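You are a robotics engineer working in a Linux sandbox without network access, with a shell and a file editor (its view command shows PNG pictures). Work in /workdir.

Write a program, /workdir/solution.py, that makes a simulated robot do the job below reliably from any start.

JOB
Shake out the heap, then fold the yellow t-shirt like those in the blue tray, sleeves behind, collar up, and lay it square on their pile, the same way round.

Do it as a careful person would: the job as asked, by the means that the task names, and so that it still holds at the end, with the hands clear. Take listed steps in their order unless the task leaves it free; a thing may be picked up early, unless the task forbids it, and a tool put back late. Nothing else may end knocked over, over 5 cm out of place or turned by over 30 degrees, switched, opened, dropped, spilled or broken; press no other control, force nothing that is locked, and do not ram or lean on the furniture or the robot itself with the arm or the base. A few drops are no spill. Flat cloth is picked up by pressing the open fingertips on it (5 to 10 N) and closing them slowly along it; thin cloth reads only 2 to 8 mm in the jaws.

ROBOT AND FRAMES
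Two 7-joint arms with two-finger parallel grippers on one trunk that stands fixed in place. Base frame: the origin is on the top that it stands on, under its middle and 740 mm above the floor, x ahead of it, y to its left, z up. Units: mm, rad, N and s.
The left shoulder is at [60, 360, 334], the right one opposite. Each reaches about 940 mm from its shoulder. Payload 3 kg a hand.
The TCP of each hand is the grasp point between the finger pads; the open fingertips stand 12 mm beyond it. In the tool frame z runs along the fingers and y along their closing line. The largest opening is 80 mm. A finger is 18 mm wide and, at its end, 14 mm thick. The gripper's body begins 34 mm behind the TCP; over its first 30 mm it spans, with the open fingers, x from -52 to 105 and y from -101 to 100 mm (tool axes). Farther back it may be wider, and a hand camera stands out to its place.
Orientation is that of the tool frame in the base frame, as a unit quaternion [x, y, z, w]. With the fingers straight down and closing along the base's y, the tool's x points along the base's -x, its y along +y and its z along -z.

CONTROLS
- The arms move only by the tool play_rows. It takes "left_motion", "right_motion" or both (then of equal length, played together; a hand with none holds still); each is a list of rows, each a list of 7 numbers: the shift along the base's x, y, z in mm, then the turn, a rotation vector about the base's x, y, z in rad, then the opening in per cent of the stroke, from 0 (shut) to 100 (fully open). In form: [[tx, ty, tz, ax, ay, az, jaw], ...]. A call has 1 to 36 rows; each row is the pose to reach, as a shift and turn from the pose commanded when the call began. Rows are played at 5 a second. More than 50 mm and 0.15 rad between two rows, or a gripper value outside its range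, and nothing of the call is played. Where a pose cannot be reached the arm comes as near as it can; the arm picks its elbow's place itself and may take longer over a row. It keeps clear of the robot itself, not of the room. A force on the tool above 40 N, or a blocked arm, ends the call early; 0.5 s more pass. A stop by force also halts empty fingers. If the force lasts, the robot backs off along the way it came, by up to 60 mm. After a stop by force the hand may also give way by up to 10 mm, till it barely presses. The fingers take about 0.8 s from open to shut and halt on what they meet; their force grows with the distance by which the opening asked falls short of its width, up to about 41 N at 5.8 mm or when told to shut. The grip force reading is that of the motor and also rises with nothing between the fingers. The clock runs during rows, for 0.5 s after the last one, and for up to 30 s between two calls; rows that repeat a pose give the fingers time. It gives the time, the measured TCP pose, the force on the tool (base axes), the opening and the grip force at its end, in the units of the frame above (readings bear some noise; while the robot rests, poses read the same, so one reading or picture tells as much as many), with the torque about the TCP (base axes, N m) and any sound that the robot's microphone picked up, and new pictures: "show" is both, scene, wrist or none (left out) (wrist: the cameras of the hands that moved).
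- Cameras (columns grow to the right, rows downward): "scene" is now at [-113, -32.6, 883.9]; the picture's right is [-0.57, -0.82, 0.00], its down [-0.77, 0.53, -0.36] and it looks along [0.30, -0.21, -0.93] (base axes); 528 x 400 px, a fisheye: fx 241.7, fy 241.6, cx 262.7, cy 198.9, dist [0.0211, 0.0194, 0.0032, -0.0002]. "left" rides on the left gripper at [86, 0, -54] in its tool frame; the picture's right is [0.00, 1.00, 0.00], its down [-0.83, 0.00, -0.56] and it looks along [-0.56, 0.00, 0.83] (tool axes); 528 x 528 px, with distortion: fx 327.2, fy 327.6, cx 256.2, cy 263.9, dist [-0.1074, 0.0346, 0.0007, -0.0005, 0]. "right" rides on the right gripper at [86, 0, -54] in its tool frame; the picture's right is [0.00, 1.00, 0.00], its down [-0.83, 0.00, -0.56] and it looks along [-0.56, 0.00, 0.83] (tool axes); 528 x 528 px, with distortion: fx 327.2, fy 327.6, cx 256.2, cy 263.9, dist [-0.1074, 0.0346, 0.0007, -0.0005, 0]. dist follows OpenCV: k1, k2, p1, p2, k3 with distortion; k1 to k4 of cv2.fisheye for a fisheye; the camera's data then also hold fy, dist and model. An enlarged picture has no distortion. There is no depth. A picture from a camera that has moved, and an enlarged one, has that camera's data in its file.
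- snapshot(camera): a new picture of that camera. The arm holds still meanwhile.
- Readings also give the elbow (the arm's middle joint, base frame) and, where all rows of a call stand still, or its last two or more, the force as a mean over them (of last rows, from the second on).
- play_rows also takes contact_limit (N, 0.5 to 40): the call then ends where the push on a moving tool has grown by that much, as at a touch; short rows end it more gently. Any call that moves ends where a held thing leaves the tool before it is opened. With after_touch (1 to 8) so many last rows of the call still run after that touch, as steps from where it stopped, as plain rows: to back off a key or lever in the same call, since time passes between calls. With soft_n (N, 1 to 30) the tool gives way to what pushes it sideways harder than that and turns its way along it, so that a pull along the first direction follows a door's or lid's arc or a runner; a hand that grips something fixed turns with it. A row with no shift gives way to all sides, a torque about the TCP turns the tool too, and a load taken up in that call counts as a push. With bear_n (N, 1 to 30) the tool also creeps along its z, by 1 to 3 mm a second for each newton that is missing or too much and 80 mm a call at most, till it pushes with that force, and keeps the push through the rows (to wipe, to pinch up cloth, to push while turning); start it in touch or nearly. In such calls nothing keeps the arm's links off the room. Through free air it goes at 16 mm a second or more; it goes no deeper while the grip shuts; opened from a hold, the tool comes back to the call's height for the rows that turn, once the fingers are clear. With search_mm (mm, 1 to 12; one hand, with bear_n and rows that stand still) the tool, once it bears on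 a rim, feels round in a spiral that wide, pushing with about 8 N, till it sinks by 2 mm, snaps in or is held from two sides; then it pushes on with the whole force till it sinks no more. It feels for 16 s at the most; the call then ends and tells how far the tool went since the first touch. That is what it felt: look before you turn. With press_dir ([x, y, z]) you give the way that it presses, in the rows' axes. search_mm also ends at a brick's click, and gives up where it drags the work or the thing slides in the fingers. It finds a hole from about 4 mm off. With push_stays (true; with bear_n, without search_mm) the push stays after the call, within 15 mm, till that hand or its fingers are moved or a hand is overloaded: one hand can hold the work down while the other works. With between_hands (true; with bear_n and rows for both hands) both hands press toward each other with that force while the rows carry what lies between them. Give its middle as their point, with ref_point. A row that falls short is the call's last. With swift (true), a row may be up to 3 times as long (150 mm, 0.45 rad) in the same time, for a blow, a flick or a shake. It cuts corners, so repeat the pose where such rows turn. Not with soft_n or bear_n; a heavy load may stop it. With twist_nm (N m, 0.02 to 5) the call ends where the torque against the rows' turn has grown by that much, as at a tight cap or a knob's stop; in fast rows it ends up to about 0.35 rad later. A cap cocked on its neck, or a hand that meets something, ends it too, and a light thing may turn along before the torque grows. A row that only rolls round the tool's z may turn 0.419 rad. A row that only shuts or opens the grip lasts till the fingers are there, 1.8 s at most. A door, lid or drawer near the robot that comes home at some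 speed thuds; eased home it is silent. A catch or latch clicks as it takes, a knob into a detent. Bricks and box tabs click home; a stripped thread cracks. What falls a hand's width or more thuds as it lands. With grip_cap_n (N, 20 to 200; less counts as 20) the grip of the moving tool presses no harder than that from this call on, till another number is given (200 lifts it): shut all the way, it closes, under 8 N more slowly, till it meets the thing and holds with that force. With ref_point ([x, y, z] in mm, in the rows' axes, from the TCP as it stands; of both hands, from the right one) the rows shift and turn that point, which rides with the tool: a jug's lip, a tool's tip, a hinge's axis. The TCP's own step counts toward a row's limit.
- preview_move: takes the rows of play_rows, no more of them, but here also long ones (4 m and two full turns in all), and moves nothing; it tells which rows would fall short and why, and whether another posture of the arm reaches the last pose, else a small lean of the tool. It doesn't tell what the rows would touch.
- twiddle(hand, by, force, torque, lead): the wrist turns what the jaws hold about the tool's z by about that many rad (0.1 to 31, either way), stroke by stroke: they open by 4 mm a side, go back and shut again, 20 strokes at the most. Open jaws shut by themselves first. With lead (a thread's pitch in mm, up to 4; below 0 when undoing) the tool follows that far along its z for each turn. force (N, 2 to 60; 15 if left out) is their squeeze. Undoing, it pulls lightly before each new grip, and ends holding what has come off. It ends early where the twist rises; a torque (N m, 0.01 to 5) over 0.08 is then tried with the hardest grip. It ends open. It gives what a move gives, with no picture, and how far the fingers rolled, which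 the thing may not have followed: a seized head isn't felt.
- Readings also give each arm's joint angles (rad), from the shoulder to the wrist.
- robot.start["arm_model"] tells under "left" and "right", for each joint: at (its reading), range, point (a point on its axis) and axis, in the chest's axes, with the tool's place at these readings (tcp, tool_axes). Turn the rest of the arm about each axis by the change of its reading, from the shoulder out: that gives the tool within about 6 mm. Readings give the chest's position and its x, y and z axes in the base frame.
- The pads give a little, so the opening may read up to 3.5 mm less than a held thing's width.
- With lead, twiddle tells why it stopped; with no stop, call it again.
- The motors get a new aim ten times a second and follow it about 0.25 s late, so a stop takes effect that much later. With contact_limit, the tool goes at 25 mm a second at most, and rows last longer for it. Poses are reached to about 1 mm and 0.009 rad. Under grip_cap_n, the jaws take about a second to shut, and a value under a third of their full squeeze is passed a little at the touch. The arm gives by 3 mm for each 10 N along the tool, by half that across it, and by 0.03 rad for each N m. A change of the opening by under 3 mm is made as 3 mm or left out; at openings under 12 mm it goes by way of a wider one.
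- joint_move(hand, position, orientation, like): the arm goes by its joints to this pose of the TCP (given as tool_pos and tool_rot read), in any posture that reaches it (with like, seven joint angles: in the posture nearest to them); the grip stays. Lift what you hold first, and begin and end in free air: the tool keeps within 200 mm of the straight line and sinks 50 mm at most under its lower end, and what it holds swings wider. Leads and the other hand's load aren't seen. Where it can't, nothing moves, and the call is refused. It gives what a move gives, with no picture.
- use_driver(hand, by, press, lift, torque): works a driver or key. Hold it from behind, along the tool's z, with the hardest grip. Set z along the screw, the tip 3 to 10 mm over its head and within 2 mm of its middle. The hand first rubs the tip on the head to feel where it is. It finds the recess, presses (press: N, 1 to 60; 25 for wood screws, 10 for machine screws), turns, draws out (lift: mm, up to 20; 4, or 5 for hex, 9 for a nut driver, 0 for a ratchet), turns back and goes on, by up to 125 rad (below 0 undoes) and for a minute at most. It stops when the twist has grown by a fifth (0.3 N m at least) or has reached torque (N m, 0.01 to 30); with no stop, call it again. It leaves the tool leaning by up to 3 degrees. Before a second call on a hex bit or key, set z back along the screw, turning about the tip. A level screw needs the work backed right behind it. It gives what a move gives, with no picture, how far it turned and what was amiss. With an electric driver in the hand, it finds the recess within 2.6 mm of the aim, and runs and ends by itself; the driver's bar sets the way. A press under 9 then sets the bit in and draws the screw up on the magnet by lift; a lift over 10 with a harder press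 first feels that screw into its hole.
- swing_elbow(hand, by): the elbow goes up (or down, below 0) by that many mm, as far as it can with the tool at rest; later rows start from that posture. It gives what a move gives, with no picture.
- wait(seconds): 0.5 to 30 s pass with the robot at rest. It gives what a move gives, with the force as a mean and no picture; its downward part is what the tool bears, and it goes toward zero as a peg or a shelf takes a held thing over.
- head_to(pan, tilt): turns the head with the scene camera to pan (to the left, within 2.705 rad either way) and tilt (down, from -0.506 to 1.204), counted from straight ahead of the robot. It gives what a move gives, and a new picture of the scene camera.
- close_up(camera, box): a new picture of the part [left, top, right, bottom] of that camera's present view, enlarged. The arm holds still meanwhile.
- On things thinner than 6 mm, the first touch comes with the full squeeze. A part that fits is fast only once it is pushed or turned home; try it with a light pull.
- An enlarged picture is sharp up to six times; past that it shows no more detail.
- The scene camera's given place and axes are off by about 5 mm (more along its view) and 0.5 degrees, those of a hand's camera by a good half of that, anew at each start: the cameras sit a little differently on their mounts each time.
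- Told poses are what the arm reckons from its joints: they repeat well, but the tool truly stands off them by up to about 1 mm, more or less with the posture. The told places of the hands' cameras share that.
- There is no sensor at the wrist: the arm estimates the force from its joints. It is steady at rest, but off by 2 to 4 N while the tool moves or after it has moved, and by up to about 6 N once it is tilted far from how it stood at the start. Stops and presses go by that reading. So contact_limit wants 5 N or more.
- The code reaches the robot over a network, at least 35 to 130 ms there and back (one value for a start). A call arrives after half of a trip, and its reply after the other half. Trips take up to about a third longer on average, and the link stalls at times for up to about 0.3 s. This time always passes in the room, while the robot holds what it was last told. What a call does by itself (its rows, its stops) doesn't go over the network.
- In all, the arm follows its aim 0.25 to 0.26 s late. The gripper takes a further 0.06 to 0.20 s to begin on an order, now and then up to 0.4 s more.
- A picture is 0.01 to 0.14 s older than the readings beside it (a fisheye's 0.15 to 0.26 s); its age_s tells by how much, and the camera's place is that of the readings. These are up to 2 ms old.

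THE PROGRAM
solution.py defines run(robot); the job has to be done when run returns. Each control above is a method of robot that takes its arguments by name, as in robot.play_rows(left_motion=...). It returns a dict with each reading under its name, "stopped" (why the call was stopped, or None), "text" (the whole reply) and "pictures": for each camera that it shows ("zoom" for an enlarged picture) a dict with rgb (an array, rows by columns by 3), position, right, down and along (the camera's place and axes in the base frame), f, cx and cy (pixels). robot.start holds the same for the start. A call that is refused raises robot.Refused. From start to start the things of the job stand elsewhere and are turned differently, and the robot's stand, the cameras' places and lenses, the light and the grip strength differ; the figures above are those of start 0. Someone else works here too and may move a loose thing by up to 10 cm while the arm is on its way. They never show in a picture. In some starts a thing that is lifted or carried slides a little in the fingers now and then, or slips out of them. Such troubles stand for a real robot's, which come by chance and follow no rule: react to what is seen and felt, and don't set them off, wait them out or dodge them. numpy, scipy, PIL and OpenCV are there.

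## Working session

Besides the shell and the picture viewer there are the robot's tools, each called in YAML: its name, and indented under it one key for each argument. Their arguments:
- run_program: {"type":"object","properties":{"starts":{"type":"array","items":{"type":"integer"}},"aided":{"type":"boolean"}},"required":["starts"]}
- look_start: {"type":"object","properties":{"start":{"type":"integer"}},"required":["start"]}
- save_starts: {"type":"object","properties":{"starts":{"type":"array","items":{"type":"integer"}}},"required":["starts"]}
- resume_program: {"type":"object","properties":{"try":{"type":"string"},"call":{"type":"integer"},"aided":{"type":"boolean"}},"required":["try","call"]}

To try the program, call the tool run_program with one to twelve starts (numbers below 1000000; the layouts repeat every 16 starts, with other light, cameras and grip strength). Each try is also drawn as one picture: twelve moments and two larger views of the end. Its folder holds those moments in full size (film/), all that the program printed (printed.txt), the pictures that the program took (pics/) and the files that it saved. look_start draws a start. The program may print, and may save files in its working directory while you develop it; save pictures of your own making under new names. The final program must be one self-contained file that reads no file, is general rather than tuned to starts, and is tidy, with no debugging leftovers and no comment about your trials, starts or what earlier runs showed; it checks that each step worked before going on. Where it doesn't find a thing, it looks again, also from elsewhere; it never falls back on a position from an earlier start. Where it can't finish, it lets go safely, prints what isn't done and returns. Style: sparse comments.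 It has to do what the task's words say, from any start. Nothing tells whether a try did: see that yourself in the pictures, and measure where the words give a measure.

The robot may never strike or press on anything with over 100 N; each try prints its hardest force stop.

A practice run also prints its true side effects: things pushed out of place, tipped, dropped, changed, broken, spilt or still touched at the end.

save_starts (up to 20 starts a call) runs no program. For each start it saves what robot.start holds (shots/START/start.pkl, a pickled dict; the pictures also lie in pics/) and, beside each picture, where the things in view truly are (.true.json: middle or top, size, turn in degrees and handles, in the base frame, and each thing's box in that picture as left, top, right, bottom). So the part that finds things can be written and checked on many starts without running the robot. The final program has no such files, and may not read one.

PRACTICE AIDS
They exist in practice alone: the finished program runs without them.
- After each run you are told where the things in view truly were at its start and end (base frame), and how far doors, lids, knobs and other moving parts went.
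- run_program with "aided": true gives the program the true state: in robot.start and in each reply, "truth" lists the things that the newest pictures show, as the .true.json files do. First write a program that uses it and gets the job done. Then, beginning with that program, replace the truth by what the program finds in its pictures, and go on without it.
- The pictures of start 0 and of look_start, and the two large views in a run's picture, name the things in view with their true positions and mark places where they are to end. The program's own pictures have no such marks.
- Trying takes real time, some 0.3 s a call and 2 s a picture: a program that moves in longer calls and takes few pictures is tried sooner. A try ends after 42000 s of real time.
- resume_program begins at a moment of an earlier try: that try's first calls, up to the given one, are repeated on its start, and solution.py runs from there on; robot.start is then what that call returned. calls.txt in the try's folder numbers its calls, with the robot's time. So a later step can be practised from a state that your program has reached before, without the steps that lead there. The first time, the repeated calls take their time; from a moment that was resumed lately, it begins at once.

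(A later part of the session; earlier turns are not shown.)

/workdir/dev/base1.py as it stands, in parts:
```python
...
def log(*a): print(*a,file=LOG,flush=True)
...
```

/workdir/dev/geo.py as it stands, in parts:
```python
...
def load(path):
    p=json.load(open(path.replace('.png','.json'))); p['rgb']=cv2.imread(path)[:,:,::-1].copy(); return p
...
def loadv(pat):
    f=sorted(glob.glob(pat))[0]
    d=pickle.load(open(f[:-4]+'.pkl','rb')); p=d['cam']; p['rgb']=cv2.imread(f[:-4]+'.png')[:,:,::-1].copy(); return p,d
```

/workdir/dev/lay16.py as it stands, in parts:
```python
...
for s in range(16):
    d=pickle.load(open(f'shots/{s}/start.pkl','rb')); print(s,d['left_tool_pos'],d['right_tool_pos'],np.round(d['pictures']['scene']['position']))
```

View /workdir/view/m.png

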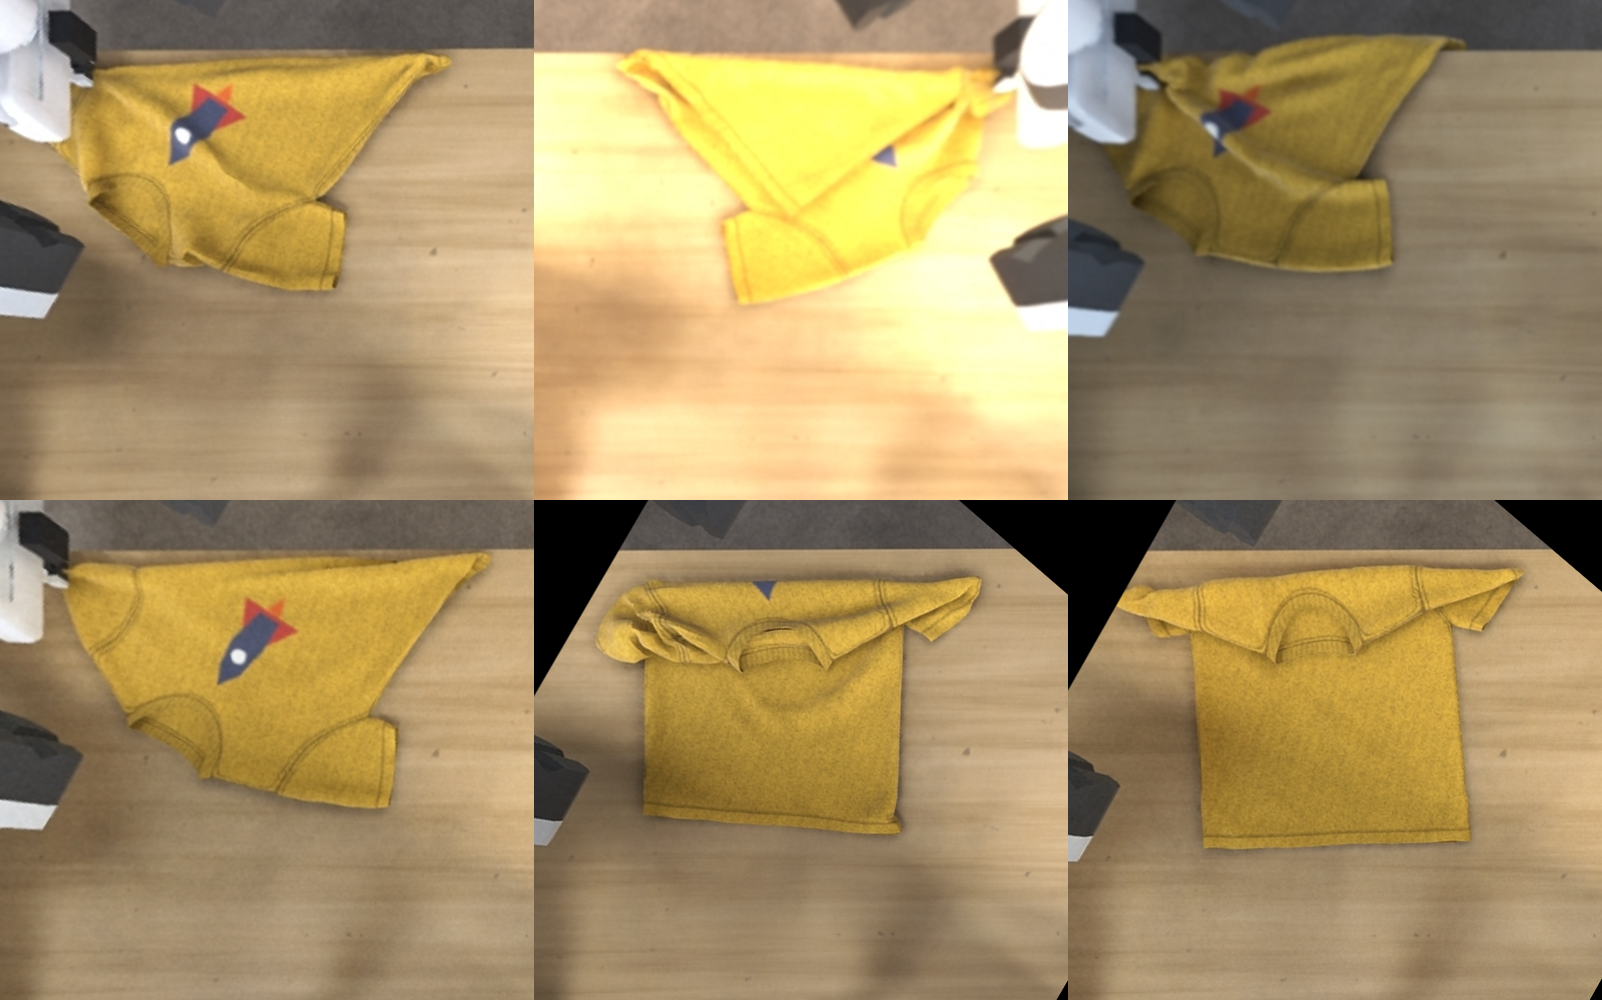

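```bash
mkdir -p /workdir/src; cd /workdir; cat > src/a_see.py <<'E'
"""Shake out the yellow t-shirt, fold it and lay it on the pile in the blue tray."""
import cv2
import numpy as np
from scipy.ndimage import binary_fill_holes, gaussian_filter1d
from scipy.spatial import cKDTree
from scipy.spatial.transform import Rotation

HANDS = ("left", "right")
OTHER = {"left": "right", "right": "left"}
SIDE = {"left": 1.0, "right": -1.0}
SHOULDER = {"left": np.array([60.0, 360.0]), "right": np.array([60.0, -360.0])}
POST = np.array([30.0, 0.0])
UP = np.array([0.0, 0.0, 1.0])

# Half of the flat shirt's outline: across from the middle, and along from the collar's top.
HALF_SHIRT = np.array([(0, -6), (40, -5), (52, 0), (62, -10), (136, -41), (197, -69), (250, -105),
                       (202, -188), (160, -180), (160, -420), (0, -420)], float)
SHIRT_LENGTH = 420.0


class Setback(Exception):
    """A step did not work; the job is taken up again from what is seen."""


def vec(*parts):
    return np.hstack(parts).astype(float)


def unit(v):
    return v / (np.linalg.norm(v, axis=-1, keepdims=True) + 1e-9)


def heading(v):
    return np.degrees(np.arctan2(v[..., 1], v[..., 0]))


def direction(degrees):
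    a = np.radians(degrees)
    return np.stack([np.cos(a), np.sin(a)], -1)


def left_of(v):
    return np.stack([-v[..., 1], v[..., 0]], -1)


def wrap(degrees):
    return (degrees + 180) % 360 - 180


def resample(polygon, step):
    """Evenly spaced points of a closed outline, anticlockwise, with their outward normals."""
    if np.sum(left_of(polygon) * np.roll(polygon, -1, 0)) < 0:
        polygon = polygon[::-1]
    closed = np.vstack([polygon, polygon[:1]])
    run = np.r_[0, np.cumsum(np.linalg.norm(np.diff(closed, axis=0), axis=1))]
    at = np.linspace(0, run[-1], max(8, int(run[-1] / step)), endpoint=False)
    points = np.stack([np.interp(at, run, closed[:, k]) for k in (0, 1)], 1)
    smooth = gaussian_filter1d(points, 5 / step, axis=0, mode="wrap")
    return points, -left_of(unit(np.roll(smooth, -1, 0) - np.roll(smooth, 1, 0)))


class Frame:
    """A place on the table with a collar direction; arrays give many frames at once."""

    def __init__(self, origin, angle):
        self.origin, self.angle = np.asarray(origin, float), angle
        self.along = direction(angle)
        self.across = -left_of(self.along)

    def world(self, u, v):
        return self.origin + u * self.across + v * self.along

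    def local(self, points):
        return np.stack([(points - self.origin) @ self.across, (points - self.origin) @ self.along], -1)


def project(picture, points):
    """Pixels of base-frame points; those that the camera cannot see come out negative."""
    axes = np.array([picture["right"], picture["down"], picture["along"]], float)
    x, y, z = np.moveaxis((points - np.asarray(picture["position"], float)) @ axes.T, -1, 0)
    k = picture.get("dist")
    if picture.get("model") == "fisheye":
        r = np.hypot(x, y) + 1e-9
        t = np.arctan2(r, z)
        scale = t * (1 + t**2 * (k[0] + t**2 * (k[1] + t**2 * (k[2] + t**2 * k[3])))) / r
        u, v, seen = x * scale, y * scale, t < 1.15
    else:
        u, v = x / np.maximum(z, 1.0), y / np.maximum(z, 1.0)
        r2 = np.minimum(u * u + v * v, 3.0)
        seen = (z > 1) & (r2 < 2.2)
        if k is not None and len(k):
            radial = 1 + r2 * (k[0] + r2 * (k[1] + r2 * k[4]))
            u, v = (u * radial + 2 * k[2] * u * v + k[3] * (r2 + 2 * u * u),
                    v * radial + k[2] * (r2 + 2 * v * v) + 2 * k[3] * u * v)
    pixels = np.stack([u * picture["f"] + picture["cx"], v * picture.get("fy", picture["f"]) + picture["cy"]], -1)
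    pixels[~seen] = -1e4
    return pixels


class View:
    """A picture redrawn to scale on a plane, with the colours that matter picked out."""

    def __init__(self, picture, origin, axes, low, high, res):
        self.picture, self.origin, self.axes = picture, np.asarray(origin, float), np.asarray(axes, float)
        self.low, self.res = np.asarray(low, float), res
        grid = np.stack(np.meshgrid(*(np.arange(a, b, res) for a, b in zip(low, high))), -1)
        pixels = project(picture, self.origin + grid @ self.axes).astype(np.float32)
        rows, columns = picture["rgb"].shape[:2]
        self.seen = np.all((pixels >= 0) & (pixels <= [columns - 1, picture.get("last_row", rows - 1)]), -1)
        smooth = cv2.GaussianBlur(np.asarray(picture["rgb"], np.float32), (0, 0), 0.8)
        self.rgb = cv2.remap(smooth, pixels[..., 0], pixels[..., 1], cv2.INTER_LINEAR) + 4
        r, g, b = np.moveaxis(self.rgb, -1, 0)
        self.yellow = self.seen & (b < 0.585 * g) & (r > 0.93 * g) & (r < 1.6 * g) & (g > 22)
        self.blue = self.seen & (b > 1.35 * r) & (g > 1.3 * r)
        self.red = self.seen & (r > 1.9 * g) & (r > 45)
        self.navy = self.seen & (b > 1.17 * g) & (g < 1.3 * r) & (b > 1.1 * r)

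    @classmethod
    def level(cls, picture, centre, half, z=3.0, res=2.0):
        return cls(picture, z * UP, np.eye(3)[:2], np.subtract(centre, half), np.add(centre, half), res)

    @classmethod
    def upright(cls, picture, foot, sideways, half, bottom, top, res=2.0):
        return cls(picture, vec(foot[:2], 0), [vec(sideways, 0), UP], (-half, bottom), (half, top), res)

    def points(self, mask):
        return self.low + self.res * np.argwhere(mask)[:, ::-1]

    def grid(self):
        return self.points(np.ones_like(self.seen)).reshape(*self.seen.shape, 2)

    def blobs(self, mask, least, bridge=6.0):
        """Connected parts of a mask with at least that area, holes filled, largest first."""
        size = 2 * int(round(bridge / self.res / 2)) + 1
        mask = cv2.morphologyEx(mask.astype(np.uint8), cv2.MORPH_OPEN, np.ones((2, 2), np.uint8))
        mask = cv2.morphologyEx(mask, cv2.MORPH_CLOSE, cv2.getStructuringElement(cv2.MORPH_ELLIPSE, (size, size)))
        _, labels, stats, _ = cv2.connectedComponentsWithStats(mask)
        areas = stats[1:, cv2.CC_STAT_AREA] * self.res**2
        return [Blob(self, binary_fill_holes(labels == k + 1)) for k in np.argsort(-areas) if areas[k] >= least]

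    def cloths(self, least=5000, within=True):
        near = cv2.dilate(self.yellow.astype(np.uint8), np.ones((int(24 / self.res),) * 2, np.uint8)) > 0
        return self.blobs((self.yellow | (self.red | self.navy) & near) & within, least)


class Blob:
    def __init__(self, view, mask):
        self.view, self.mask = view, mask
        self.points = view.points(mask)
        self.centre = self.points.mean(0)
        self.area = len(self.points) * view.res**2
        contour = max(cv2.findContours(mask.astype(np.uint8), cv2.RETR_EXTERNAL, cv2.CHAIN_APPROX_NONE)[0], key=len)
        self.outline, self.normals = resample(view.low + view.res * contour[:, 0].astype(float), 3.0)
        rim = cv2.dilate(mask.astype(np.uint8), np.ones((5, 5), np.uint8)) > 0
        self.whole = view.seen[rim].all() and not (rim[[0, -1]].any() or rim[:, [0, -1]].any())
        self.motif = view.points(mask & (view.red | view.navy))
        self.shows_motif = len(self.motif) * view.res**2 > 150

    def holds(self, points):
        column, row = np.moveaxis(np.round((points - self.view.low) / self.view.res).astype(int), -1, 0)
        rows, columns = self.mask.shape
        return self.mask[row.clip(0, rows - 1), column.clip(0, columns - 1)]

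    def box(self, collar=None):
        """Frame and size (across, along) of the tightest rectangle, headed most nearly that way."""
        centre, size, angle = cv2.minAreaRect(self.outline.astype(np.float32))
        if collar is None:
            collar = angle if size[0] > size[1] else angle + 90
        turns = int(round(wrap(collar - angle) / 90))
        return Frame(centre, angle + 90 * turns), np.array(size if turns % 2 else size[::-1])


SHIRT, SHIRT_NORMALS = resample(np.vstack([HALF_SHIRT, HALF_SHIRT[-2:0:-1] * [-1, 1]]), 14.0)
YOKE = SHIRT[:, 1] > -62
CHEST = np.array([(u, v) for u in range(-120, 121, 30) for v in (-60, -85, -110)], float)


class ShirtFit:
    """The shirt's outline laid over a blob, of which it may match only a part."""

    def __init__(self, blob):
        self.blob = blob
        outline, normals = blob.outline, blob.normals
        tree = cKDTree(outline)
        seeds = np.arange(0, len(outline), 7)
        chord = outline[(seeds + 42) % len(outline)] - outline[(seeds - 42) % len(outline)]
        origin, angle = outline[seeds].copy(), heading(chord) - 90
        for sigma in (30, 24, 18, 14, 12, 10, 9, 8):
            frames = Frame(origin[:, None], angle[:, None])
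            points = frames.world(SHIRT[:, :1], SHIRT[:, 1:])
            facing = frames.world(SHIRT_NORMALS[:, :1], SHIRT_NORMALS[:, 1:]) - frames.origin
            distance, nearest = tree.query(points)
            normal = normals[nearest]
            match = np.exp(-0.5 * (distance / sigma)**2) * (np.sum(facing * normal, -1) > 0.6)
            weight = match * (1 + YOKE)
            lever = np.sum(left_of(points - frames.origin) * normal, -1) / 200
            rows = np.concatenate([normal, lever[..., None]], -1)
            miss = np.sum((outline[nearest] - points) * normal, -1)
            system = np.einsum("sp,spi,spj->sij", weight, rows, rows) + 0.3 * np.eye(3)
            step = np.linalg.solve(system, np.einsum("sp,spi->si", weight * miss, rows)[..., None])[..., 0]
            origin, angle = origin + step[:, :2], angle + np.degrees(step[:, 2] / 200)
        chest = blob.holds(frames.world(CHEST[:, :1], CHEST[:, 1:])).mean(1)
        score = weight.sum(1) / np.sum(1 + YOKE) * chest**2
        best = np.argmax(score)
        self.frame, self.score, self.match = Frame(origin[best], angle[best]), score[best], match[best]
        self.outline = self.frame.local(outline)
        self.yoke = self.match[YOKE].mean()
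        self.body = self.match[SHIRT[:, 1] < -205].mean()

    def edge_near(self, u, v):
        return self.blob.outline[np.argmin(np.linalg.norm(self.outline - [u, v], axis=1))]


class Table:
    """The free part of the top: inside its edges, clear of the tray and of the robot's own feet."""

    def __init__(self, view, tray):
        self.tray = tray
        towards = tray.across * np.sign(tray.across @ (tray.origin - POST))
        self.edges = [(towards, towards @ tray.origin - 105)]
        grid = view.grid()
        logs = np.log(cv2.GaussianBlur(view.rgb, (0, 0), 0.8))
        tone = np.dstack([logs[..., 0] - logs[..., 1], logs[..., 2] - logs[..., 1], 0.35 * logs[..., 1]])
        things = cv2.dilate((view.yellow | view.blue | ~view.seen).astype(np.uint8), np.ones((9, 9), np.uint8)) > 0
        sample = ~things & (np.abs(grid[..., 0] - 290) < 140) & (np.abs(grid[..., 1]) < 170)
        wood = ~things & (np.linalg.norm(tone[..., :2] - np.median(tone[sample][:, :2], 0), axis=-1) < 0.1)
        wood &= (grid[..., 0] > 140) & (grid @ towards < self.edges[0][1])
        layers = np.dstack([tone, wood]).astype(np.float32)
        for angle in (tray.angle, tray.angle + 180, heading(towards)):
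            self.find_edge(view, layers, angle)

    def find_edge(self, view, layers, angle):
        """Add the nearest long, sharp, straight border of the wood that faces about that way."""
        offsets, run = np.arange(330.0, 850, 4), np.arange(-800.0, 800, 8)
        angles = angle + np.arange(-7, 7.1, 1)
        counts, shares = [], []
        for outward in direction(angles):
            where = (offsets[:, None, None] * outward + run[:, None] * left_of(outward) - view.low) / view.res
            band = cv2.remap(layers, *np.moveaxis(where.astype(np.float32), -1, 0), cv2.INTER_LINEAR)
            inner, outer = np.roll(band, 2, 0), np.roll(band, -2, 0)
            wood = np.roll(band[..., 3], 4, 0) > 0.9
            sharp = wood & (np.linalg.norm((inner - outer)[..., :3], axis=-1) > 0.05)
            counts.append(sharp.sum(1))
            shares.append(sharp.sum(1) / (wood.sum(1) + 8))
        score = np.array(counts) * (np.array(shares) > 0.55)
        score[:, :4] = score[:, -2:] = 0
        found = np.flatnonzero(score.max(0) >= 22)
        if len(found):
            near = score[:, found[0]:found[0] + 10]
            turn, offset = np.unravel_index(np.argmax(near), near.shape)
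            self.edges.append((direction(angles[turn]), offsets[found[0] + offset]))

    def room(self, points):
        """How far points lie inside the free part."""
        gaps = [offset - points @ outward for outward, offset in self.edges]
        gaps += [np.linalg.norm(points - foot, axis=-1) - 105 for foot in SHOULDER.values()]
        gaps += [np.linalg.norm(points - POST, axis=-1) - 65, points[..., 0] - 40]
        return np.min(gaps, 0)

    def from_pile(self, points):
        return np.linalg.norm(np.maximum(np.abs(self.tray.local(points)) - [100, 120], 0), axis=-1)


def find_pile(view):
    """The cloth that lies in the blue tray, or None."""
    trays = view.blobs(view.blue, 1200, bridge=20)
    if not trays:
        return None
    rim = np.vstack([t.points for t in trays if np.linalg.norm(t.centre - trays[0].centre) < 330])
    hull = cv2.convexHull(np.round((rim - view.low) / view.res).astype(np.int32))
    inside = cv2.fillConvexPoly(np.zeros(view.seen.shape, np.uint8), hull, 1)
    inside = cv2.dilate(inside, np.ones((int(36 / view.res),) * 2, np.uint8)) > 0
    cloths = view.cloths(25000, inside)
    return cloths[0] if cloths else None


def collar_frame(blob):
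    """Frame and size of a folded shirt that lies face up: its motif is at the end away from the collar."""
    frame, size = blob.box()
    if blob.shows_motif and frame.local(blob.motif)[:, 1].mean() > 0:
        frame = Frame(frame.origin, frame.angle + 180)
    return frame, size
E
cat > dev/t2.py <<'E'
import sys,pickle,json,time,glob; sys.path.insert(0,'dev'); sys.path.insert(0,'src')
from a_see import *
ims=[]
for s in range(16):
    d=pickle.load(open(f'shots/{s}/start.pkl','rb')); p=d['pictures']['scene']
    T=json.load(open(glob.glob(f'shots/{s}/pics/*scene*.true.json')[0]))['things']
    t0=time.time()
    v=View.level(p,(450,0),(650,950),z=24,res=4); pile=find_pile(v)
    tp=[t for t in T if t['name'].startswith('folded')]
    v0=View.level(p,(450,0),(650,950),z=0,res=4)
    o=np.clip(v0.rgb,0,255).astype(np.uint8)[:,:,::-1].copy()
    px=lambda q:tuple(((q-v.low)/4).astype(int).tolist())
    if pile is not None:
        f,size=collar_frame(pile)
        tb=Table(v0,f)
        print(s,f.origin.round(),round(wrap(f.angle)),size.round(),pile.shows_motif,[(t['centre'][:2],t['yaw']) for t in tp[:1]],[(int(heading(n)),int(o_)) for n,o_ in tb.edges],round(time.time()-t0,2))
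        for n,off in tb.edges: cv2.line(o,px(n*off-left_of(n)*900),px(n*off+left_of(n)*900),(0,0,255),1)
        cv2.line(o,px(f.origin),px(f.world(0,150)),(0,255,0),2)
    else: print(s,'no pile')
    ims.append(np.ascontiguousarray(np.rot90(o)[:,::-1])[::1,::1])
M=np.vstack([np.hstack(ims[i*4:i*4+4]) for i in range(4)]); cv2.imwrite('view/m.png',cv2.resize(M,None,fx=.75,fy=.75,interpolation=cv2.INTER_AREA))
E
python3 dev/t2.py
```

```text
0 [547. 159.] 136 [185. 216.] False [([550.0, 160.0], 47.0)] [(46, 386), (-44, 502)] 0.15
1 [ 495. -509.] 45 [201. 209.] False [([479.0, -511.0], -43.0)] [(-44, 605), (45, 550), (-48, 570)] 0.12
2 no pile
3 [ 419. -442.] 46 [189. 207.] False [([410.0, -444.0], -44.0)] [(-43, 503), (45, 534), (-46, 474)] 0.11
4 [ 427. -457.] 43 [198. 206.] False [([406.0, -439.0], -46.0)] [(-46, 520), (45, 542), (-47, 490)] 0.11
5 [778. 387.] 100 [164. 234.] False [] [(10, 729), (93, 802)] 0.1
6 [780. 363.] 102 [160. 236.] False [] [(12, 734), (108, 698)] 0.1
7 no pile
8 [ 425. -419.] 48 [188. 206.] False [([420.0, -425.0], -41.0)] [(-41, 491), (46, 534), (-47, 462)] 0.11
9 no pile
10 [524. 536.] -180 [180. 216.] False [([509.0, 543.0], 93.0)] [(90, 431), (-1, 710), (96, 346)] 0.1
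11 [ 402. -442.] 46 [194. 204.] False [([392.0, -452.0], -44.0)] [(-43, 491), (46, 534), (-47, 462)] 0.11
12 no pile
13 [540. 529.] 178 [182. 220.] False [([525.0, 535.0], 89.0)] [(87, 444), (-1, 726), (91, 378)] 0.1
14 no pile
15 [542. 126.] 132 [183. 217.] False [([531.0, 117.0], 42.0)] [(41, 383), (-47, 462)] 0.1
```

View /workdir/view/m.png

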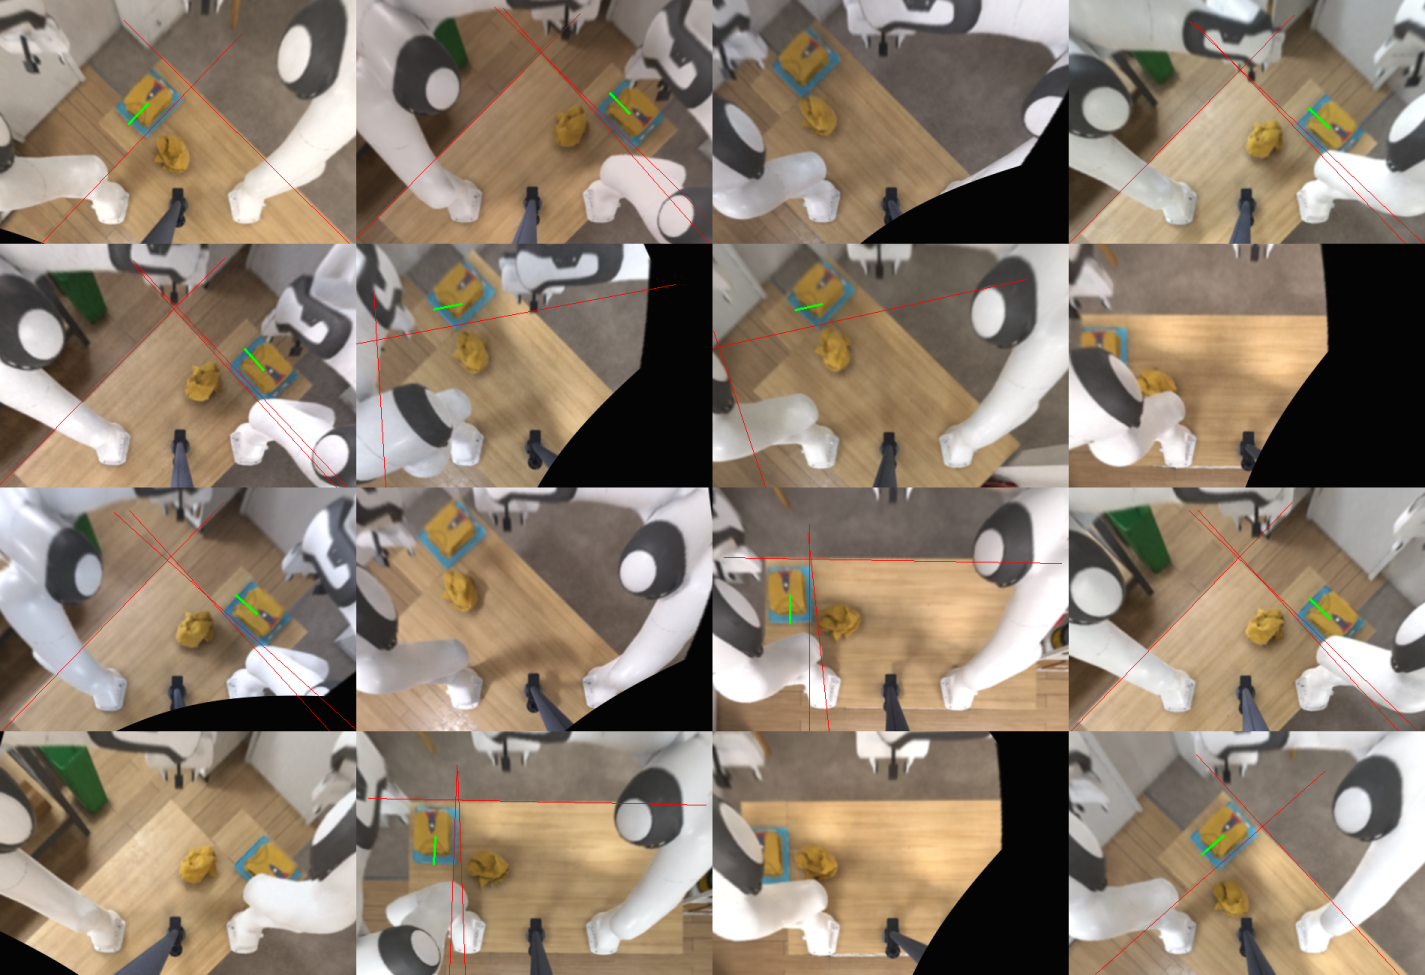

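```bash
cd /workdir; python3 - <<'E'
import re
s=open('src/a_see.py').read()
a=s.index('def find_pile'); b=s.index('def collar_frame')
s=s[:a]+'''def find_tray(view):
    """The blue rim's points, or None."""
    parts = view.blobs(view.blue, 1200, bridge=20)
    if not parts:
        return None
    return np.vstack([p.points for p in parts if np.linalg.norm(p.centre - parts[0].centre) < 330])


def find_pile(view):
    """The cloth that lies in the blue tray, or None."""
    rim = find_tray(view)
    if rim is None:
        return None
    centre, size, angle = cv2.minAreaRect(rim.astype(np.float32))
    inside = np.all(np.abs(Frame(centre, angle + 90).local(view.grid())) < np.array(size) / 2 + 20, -1)
    cloths = view.cloths(25000, inside)
    return cloths[0] if cloths else None


'''+s[b:]
open('src/a_see.py','w').write(s)
E
cat > dev/t3.py <<'E'
import sys,pickle,json,time,glob; sys.path.insert(0,'dev'); sys.path.insert(0,'src')
from a_see import *
from geo import loadv
def draw(v,blob=None,fit=None,pts=()):
    o=np.clip(v.rgb,0,255).astype(np.uint8)[:,:,::-1].copy(); o[~v.seen]//=3
    px=lambda q:tuple(((q-v.low)/v.res).astype(int).tolist())
    o[v.red]=(0,0,255); o[v.navy]=(255,0,0)
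    if blob is not None:
        for q in blob.outline: cv2.circle(o,px(q),0,(255,255,255),-1)
    if fit is not None:
        for q,m in zip(fit.frame.world(SHIRT[:,:1],SHIRT[:,1:]),fit.match): cv2.circle(o,px(q),2,(0,int(255*m),int(255*(1-m))),-1)
    return np.ascontiguousarray(np.rot90(o)[:,::-1])
ims=[]
for s in (10,13,14,23,26,29,30):
  for t in ('laid','flat'):
    p,d=loadv(f'runs/007_start{s}/v*_{t}.pkl'); p['last_row']=350
    t0=time.time(); v=View.level(p,(480,0),(330,330)); B=v.cloths()[0]; t1=time.time(); f=ShirtFit(B)
    print(s,t,'area',int(B.area),'score %.2f yoke %.2f body %.2f'%(f.score,f.yoke,f.body),B.shows_motif,len(B.motif)*4,'neck err',np.round(np.linalg.norm(f.frame.world(0,-25)-d['truth']['neck'][:2])),'%.2f %.2f'%(t1-t0,time.time()-t1))
    ims.append(draw(v,B,f))
n=0
for s in range(16):
    d=pickle.load(open(f'shots/{s}/start.pkl','rb'))
    for h in HANDS:
        T=json.load(open(glob.glob(f'shots/{s}/pics/*{h}*.true.json')[0]))['things']; tp=[t for t in T if t['name'].startswith('folded')]
        if not tp: continue
        p=dict(d['pictures'][h],last_row=350); v=View.level(p,tp[0]['centre'][:2],(330,330),z=24); B=find_pile(v)
        if B is None: print(s,h,'none'); continue
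        f,size=collar_frame(B); print(s,h,B.whole,f.origin.round(),round(wrap(f.angle)),size.round(),len(B.motif)*4,tp[0]['centre'],tp[0]['yaw'])
        if n<6: ims.append(draw(v,B)); n+=1
while len(ims)%5: ims.append(ims[0]*0)
cv2.imwrite('view/m.png',np.vstack([np.hstack(ims[i:i+5]) for i in range(0,len(ims),5)]))
E
python3 dev/t3.py
```

```text
10 laid area 64424 score 0.30 yoke 0.62 body 0.00 True 1224 neck err 209.0 0.02 0.04
10 flat area 88360 score 0.33 yoke 0.66 body 0.00 False 48 neck err 70.0 0.02 0.03
13 laid area 45060 score 0.30 yoke 0.65 body 0.00 False 0 neck err 56.0 0.02 0.03
13 flat area 39864 score 0.24 yoke 0.61 body 0.00 False 0 neck err 101.0 0.01 0.03
14 laid area 68968 score 0.33 yoke 0.72 body 0.00 False 16 neck err 185.0 0.02 0.03
14 flat area 95492 score 0.35 yoke 0.57 body 0.25 False 0 neck err 89.0 0.02 0.03
23 laid area 54264 score 0.30 yoke 0.72 body 0.00 False 0 neck err 92.0 0.02 0.03
23 flat area 47576 score 0.24 yoke 0.52 body 0.00 False 0 neck err 19.0 0.02 0.03
26 laid area 52400 score 0.23 yoke 0.59 body 0.00 True 176 neck err 210.0 0.02 0.03
26 flat area 77776 score 0.35 yoke 0.76 body 0.00 False 24 neck err 79.0 0.02 0.03
29 laid area 84908 score 0.32 yoke 0.72 body 0.25 True 2152 neck err 20.0 0.02 0.03
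29 flat area 104812 score 0.36 yoke 0.53 body 0.35 False 0 neck err 142.0 0.02 0.03
30 laid area 37908 score 0.19 yoke 0.58 body 0.00 False 0 neck err 249.0 0.02 0.02
30 flat area 34712 score 0.16 yoke 0.49 body 0.02 False 0 neck err 138.0 0.02 0.02
0 left False [566. 194.] 157 [144. 265.] 624 [550.0, 160.0, 35.0] 47.0
0 right none
1 left none
1 right True [ 492. -517.] 47 [206. 228.] 2972 [479.0, -511.0, 35.0] -43.0
2 left False [691. 450.] 91 [163. 248.] 0 [747.0, 453.0, 35.0] 47.0
2 right none
3 left none
3 right False [ 410. -440.] 47 [183. 221.] 3416 [410.0, -444.0, 35.0] -44.0
4 left none
4 right True [ 411. -442.] 45 [196. 226.] 3724 [406.0, -439.0, 35.0] -46.0
7 left True [492. 755.] -179 [194. 232.] 1496 [489.0, 753.0, 35.0] 91.0
7 right none
8 left none
8 right True [ 423. -425.] 49 [188. 221.] 3496 [420.0, -425.0, 35.0] -41.0
10 left True [510. 542.] -176 [187. 237.] 1796 [509.0, 543.0, 35.0] 93.0
10 right none
11 left none
11 right False [ 391. -449.] 46 [186. 224.] 3528 [392.0, -452.0, 35.0] -44.0
12 left none
12 right False [ 354. -477.] 47 [186. 221.] 2200 [354.0, -483.0, 35.0] -43.0
13 left True [525. 539.] -180 [184. 236.] 1384 [525.0, 535.0, 35.0] 89.0
13 right none
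14 left False [431. 650.] -178 [189. 208.] 2564 [421.0, 648.0, 35.0] 93.0
14 right none
15 left none
15 right False [536. 116.] 133 [190. 225.] 3532 [531.0, 117.0, 35.0] 42.0
```

View /workdir/view/m.png

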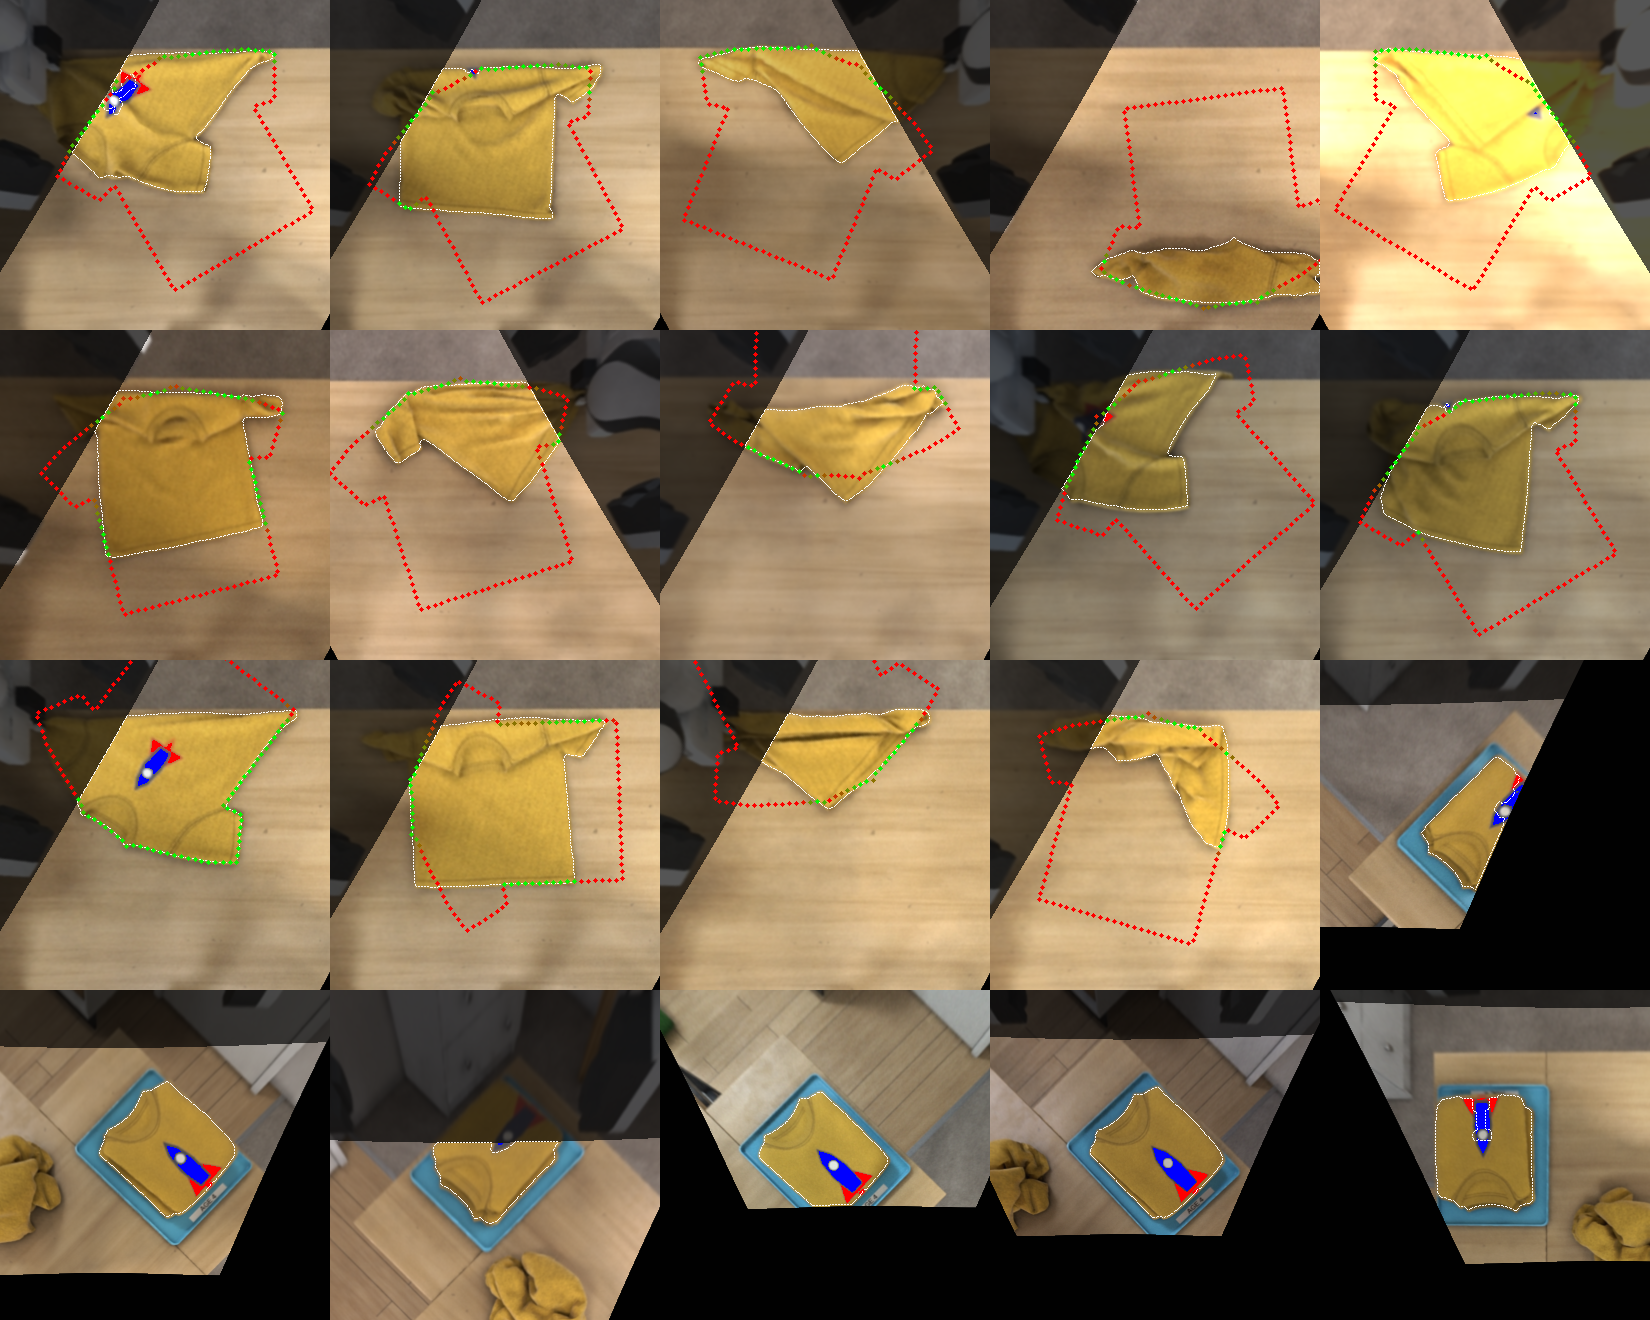

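```bash
cd /workdir; python3 - <<'E'
s=open('src/a_see.py').read()
a=s.index('SHIRT, SHIRT_NORMALS'); b=s.index('class Table')
s=s[:a]+'''SHIRT, SHIRT_NORMALS = resample(np.vstack([HALF_SHIRT, HALF_SHIRT[-2:0:-1] * [-1, 1]]), 14.0)
YOKE = SHIRT[:, 1] > -62
SHIRT_MAP = cv2.fillPoly(np.zeros((220, 260), np.uint8), [np.round((SHIRT + [260, 430]) / 2).astype(np.int32)], 1) > 0
SHIRT_DOTS = np.argwhere(SHIRT_MAP[4::8, 4::8])[:, ::-1] * 16.0 + 8 - [260, 430]


def in_shirt(points):
    column, row = np.moveaxis(((points + [260, 430]) / 2).astype(int), -1, 0)
    return SHIRT_MAP[row.clip(0, 219), column.clip(0, 259)]


class ShirtFit:
    """The shirt's outline laid over a blob; the shirt may be flat or lie doubled along one line."""

    def __init__(self, blob):
        self.blob = blob
        frames, matches = self.align()
        strength = matches @ (1.0 + YOKE)
        rated = []
        for k in np.argsort(-strength):
            if len(rated) < 14 and all(np.linalg.norm(frames[k].origin - frames[j].origin) > 12 for *_, j in rated):
                overlap = self.overlap_of(frames[k])
                rated.append((overlap + 0.15 * matches[k, YOKE].mean(), overlap, k))
        _, self.overlap, best = max(rated)
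        self.frame, match = frames[best], matches[best]
        self.outline = self.frame.local(blob.outline)
        self.yoke, self.body = match[YOKE].mean(), match[SHIRT[:, 1] < -205].mean()
        self.match = match  #DEV

    def align(self):
        """Try the collar all round the blob and slide each try onto the edges near it."""
        outline, normals = self.blob.outline, self.blob.normals
        tree = cKDTree(outline)
        seeds = np.arange(0, len(outline), 7)
        chord = outline[(seeds + 42) % len(outline)] - outline[(seeds - 42) % len(outline)]
        origin, angle = outline[seeds].copy(), heading(chord) - 90
        for sigma in (30, 24, 18, 14, 12, 10, 9, 8):
            frames = Frame(origin[:, None], angle[:, None])
            points = frames.world(SHIRT[:, :1], SHIRT[:, 1:])
            facing = frames.world(SHIRT_NORMALS[:, :1], SHIRT_NORMALS[:, 1:]) - frames.origin
            distance, nearest = tree.query(points)
            normal = normals[nearest]
            match = np.exp(-0.5 * (distance / sigma)**2) * (np.sum(facing * normal, -1) > 0.6)
            weight = match * (1 + YOKE)
            lever = np.sum(left_of(points - frames.origin) * normal, -1) / 200
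            rows = np.concatenate([normal, lever[..., None]], -1)
            miss = np.sum((outline[nearest] - points) * normal, -1)
            system = np.einsum("sp,spi,spj->sij", weight, rows, rows) + 0.3 * np.eye(3)
            step = np.linalg.solve(system, np.einsum("sp,spi->si", weight * miss, rows)[..., None])[..., 0]
            origin, angle = origin + step[:, :2], angle + np.degrees(step[:, 2] / 200)
        return [Frame(o, a) for o, a in zip(origin, angle)], match

    def overlap_of(self, frame):
        """Share of area in common with the shirt, doubled along whichever side of the blob suits best."""
        step = int(16 / self.blob.view.res)
        grid = np.zeros_like(self.blob.mask)
        grid[::step, ::step] = True
        dots = frame.local(self.blob.view.points(grid & self.blob.mask))
        outward = direction(np.arange(0, 360, 5.0))[:, None]
        crease = np.percentile(np.sum(dots * outward, -1), 97.5, axis=1)[:, None] + 5
        crease[0] = 1e4
        mirrored = dots + 2 * (crease - np.sum(dots * outward, -1))[..., None] * outward
        explained = (in_shirt(dots) | in_shirt(mirrored)).mean(1)
        beyond = np.maximum(np.sum(SHIRT_DOTS * outward, -1) - crease, 0)
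        doubled = SHIRT_DOTS - 2 * beyond[..., None] * outward
        covered = self.blob.holds(frame.world(doubled[..., :1], doubled[..., 1:])).mean(1)
        collar_kept = beyond[:, SHIRT_DOTS[:, 1] > -45].max(1) < 12
        return np.max(explained * covered * collar_kept)

    def edge_near(self, u, v):
        return self.blob.outline[np.argmin(np.linalg.norm(self.outline - [u, v], axis=1))]


'''+s[b:]
s=s.replace("np.ones((int(24 / self.res),) * 2, np.uint8)) > 0\n        return self.blobs((self.yellow","np.ones((int(50 / self.res),) * 2, np.uint8)) > 0\n        return self.blobs((self.yellow")
s=s.replace("(b > 1.17 * g) & (g < 1.3 * r) & (b > 1.1 * r)","(b > 1.17 * g) & (g < 1.3 * r) & (b > 1.0 * r)")
open('src/a_see.py','w').write(s)
t=open('dev/t3.py').read()
t=t.replace("p['last_row']=350","p['last_row']=527").replace("f.score","f.overlap")
t=t[:t.index('n=0')]+t[t.index('while len'):]
open('dev/t3.py','w').write(t)
E
python3 dev/t3.py
```

```text
10 laid area 84220 score 0.91 yoke 0.76 body 0.23 True 2004 neck err 32.0 0.02 0.09
10 flat area 98208 score 0.85 yoke 0.49 body 0.15 False 48 neck err 176.0 0.02 0.09
13 laid area 58880 score 0.73 yoke 0.54 body 0.12 False 0 neck err 177.0 0.01 0.08
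13 flat area 39864 score 0.52 yoke 0.72 body 0.00 False 0 neck err 94.0 0.01 0.07
14 laid area 84580 score 0.94 yoke 0.72 body 0.14 False 16 neck err 16.0 0.02 0.09
14 flat area 102460 score 0.85 yoke 0.48 body 0.24 False 0 neck err 186.0 0.02 0.10
23 laid area 60488 score 0.74 yoke 0.69 body 0.01 False 0 neck err 87.0 0.02 0.08
23 flat area 52988 score 0.66 yoke 0.62 body 0.00 False 0 neck err 50.0 0.01 0.08
26 laid area 75784 score 0.84 yoke 0.71 body 0.19 True 1340 neck err 22.0 0.01 0.08
26 flat area 86444 score 0.85 yoke 0.66 body 0.13 False 24 neck err 158.0 0.01 0.09
29 laid area 101092 score 0.96 yoke 0.93 body 0.25 True 2212 neck err 18.0 0.01 0.10
29 flat area 112720 score 0.81 yoke 0.46 body 0.20 False 0 neck err 200.0 0.02 0.10
30 laid area 45488 score 0.62 yoke 0.59 body 0.05 False 0 neck err 253.0 0.01 0.07
30 flat area 41372 score 0.53 yoke 0.61 body 0.00 False 0 neck err 124.0 0.02 0.07
```

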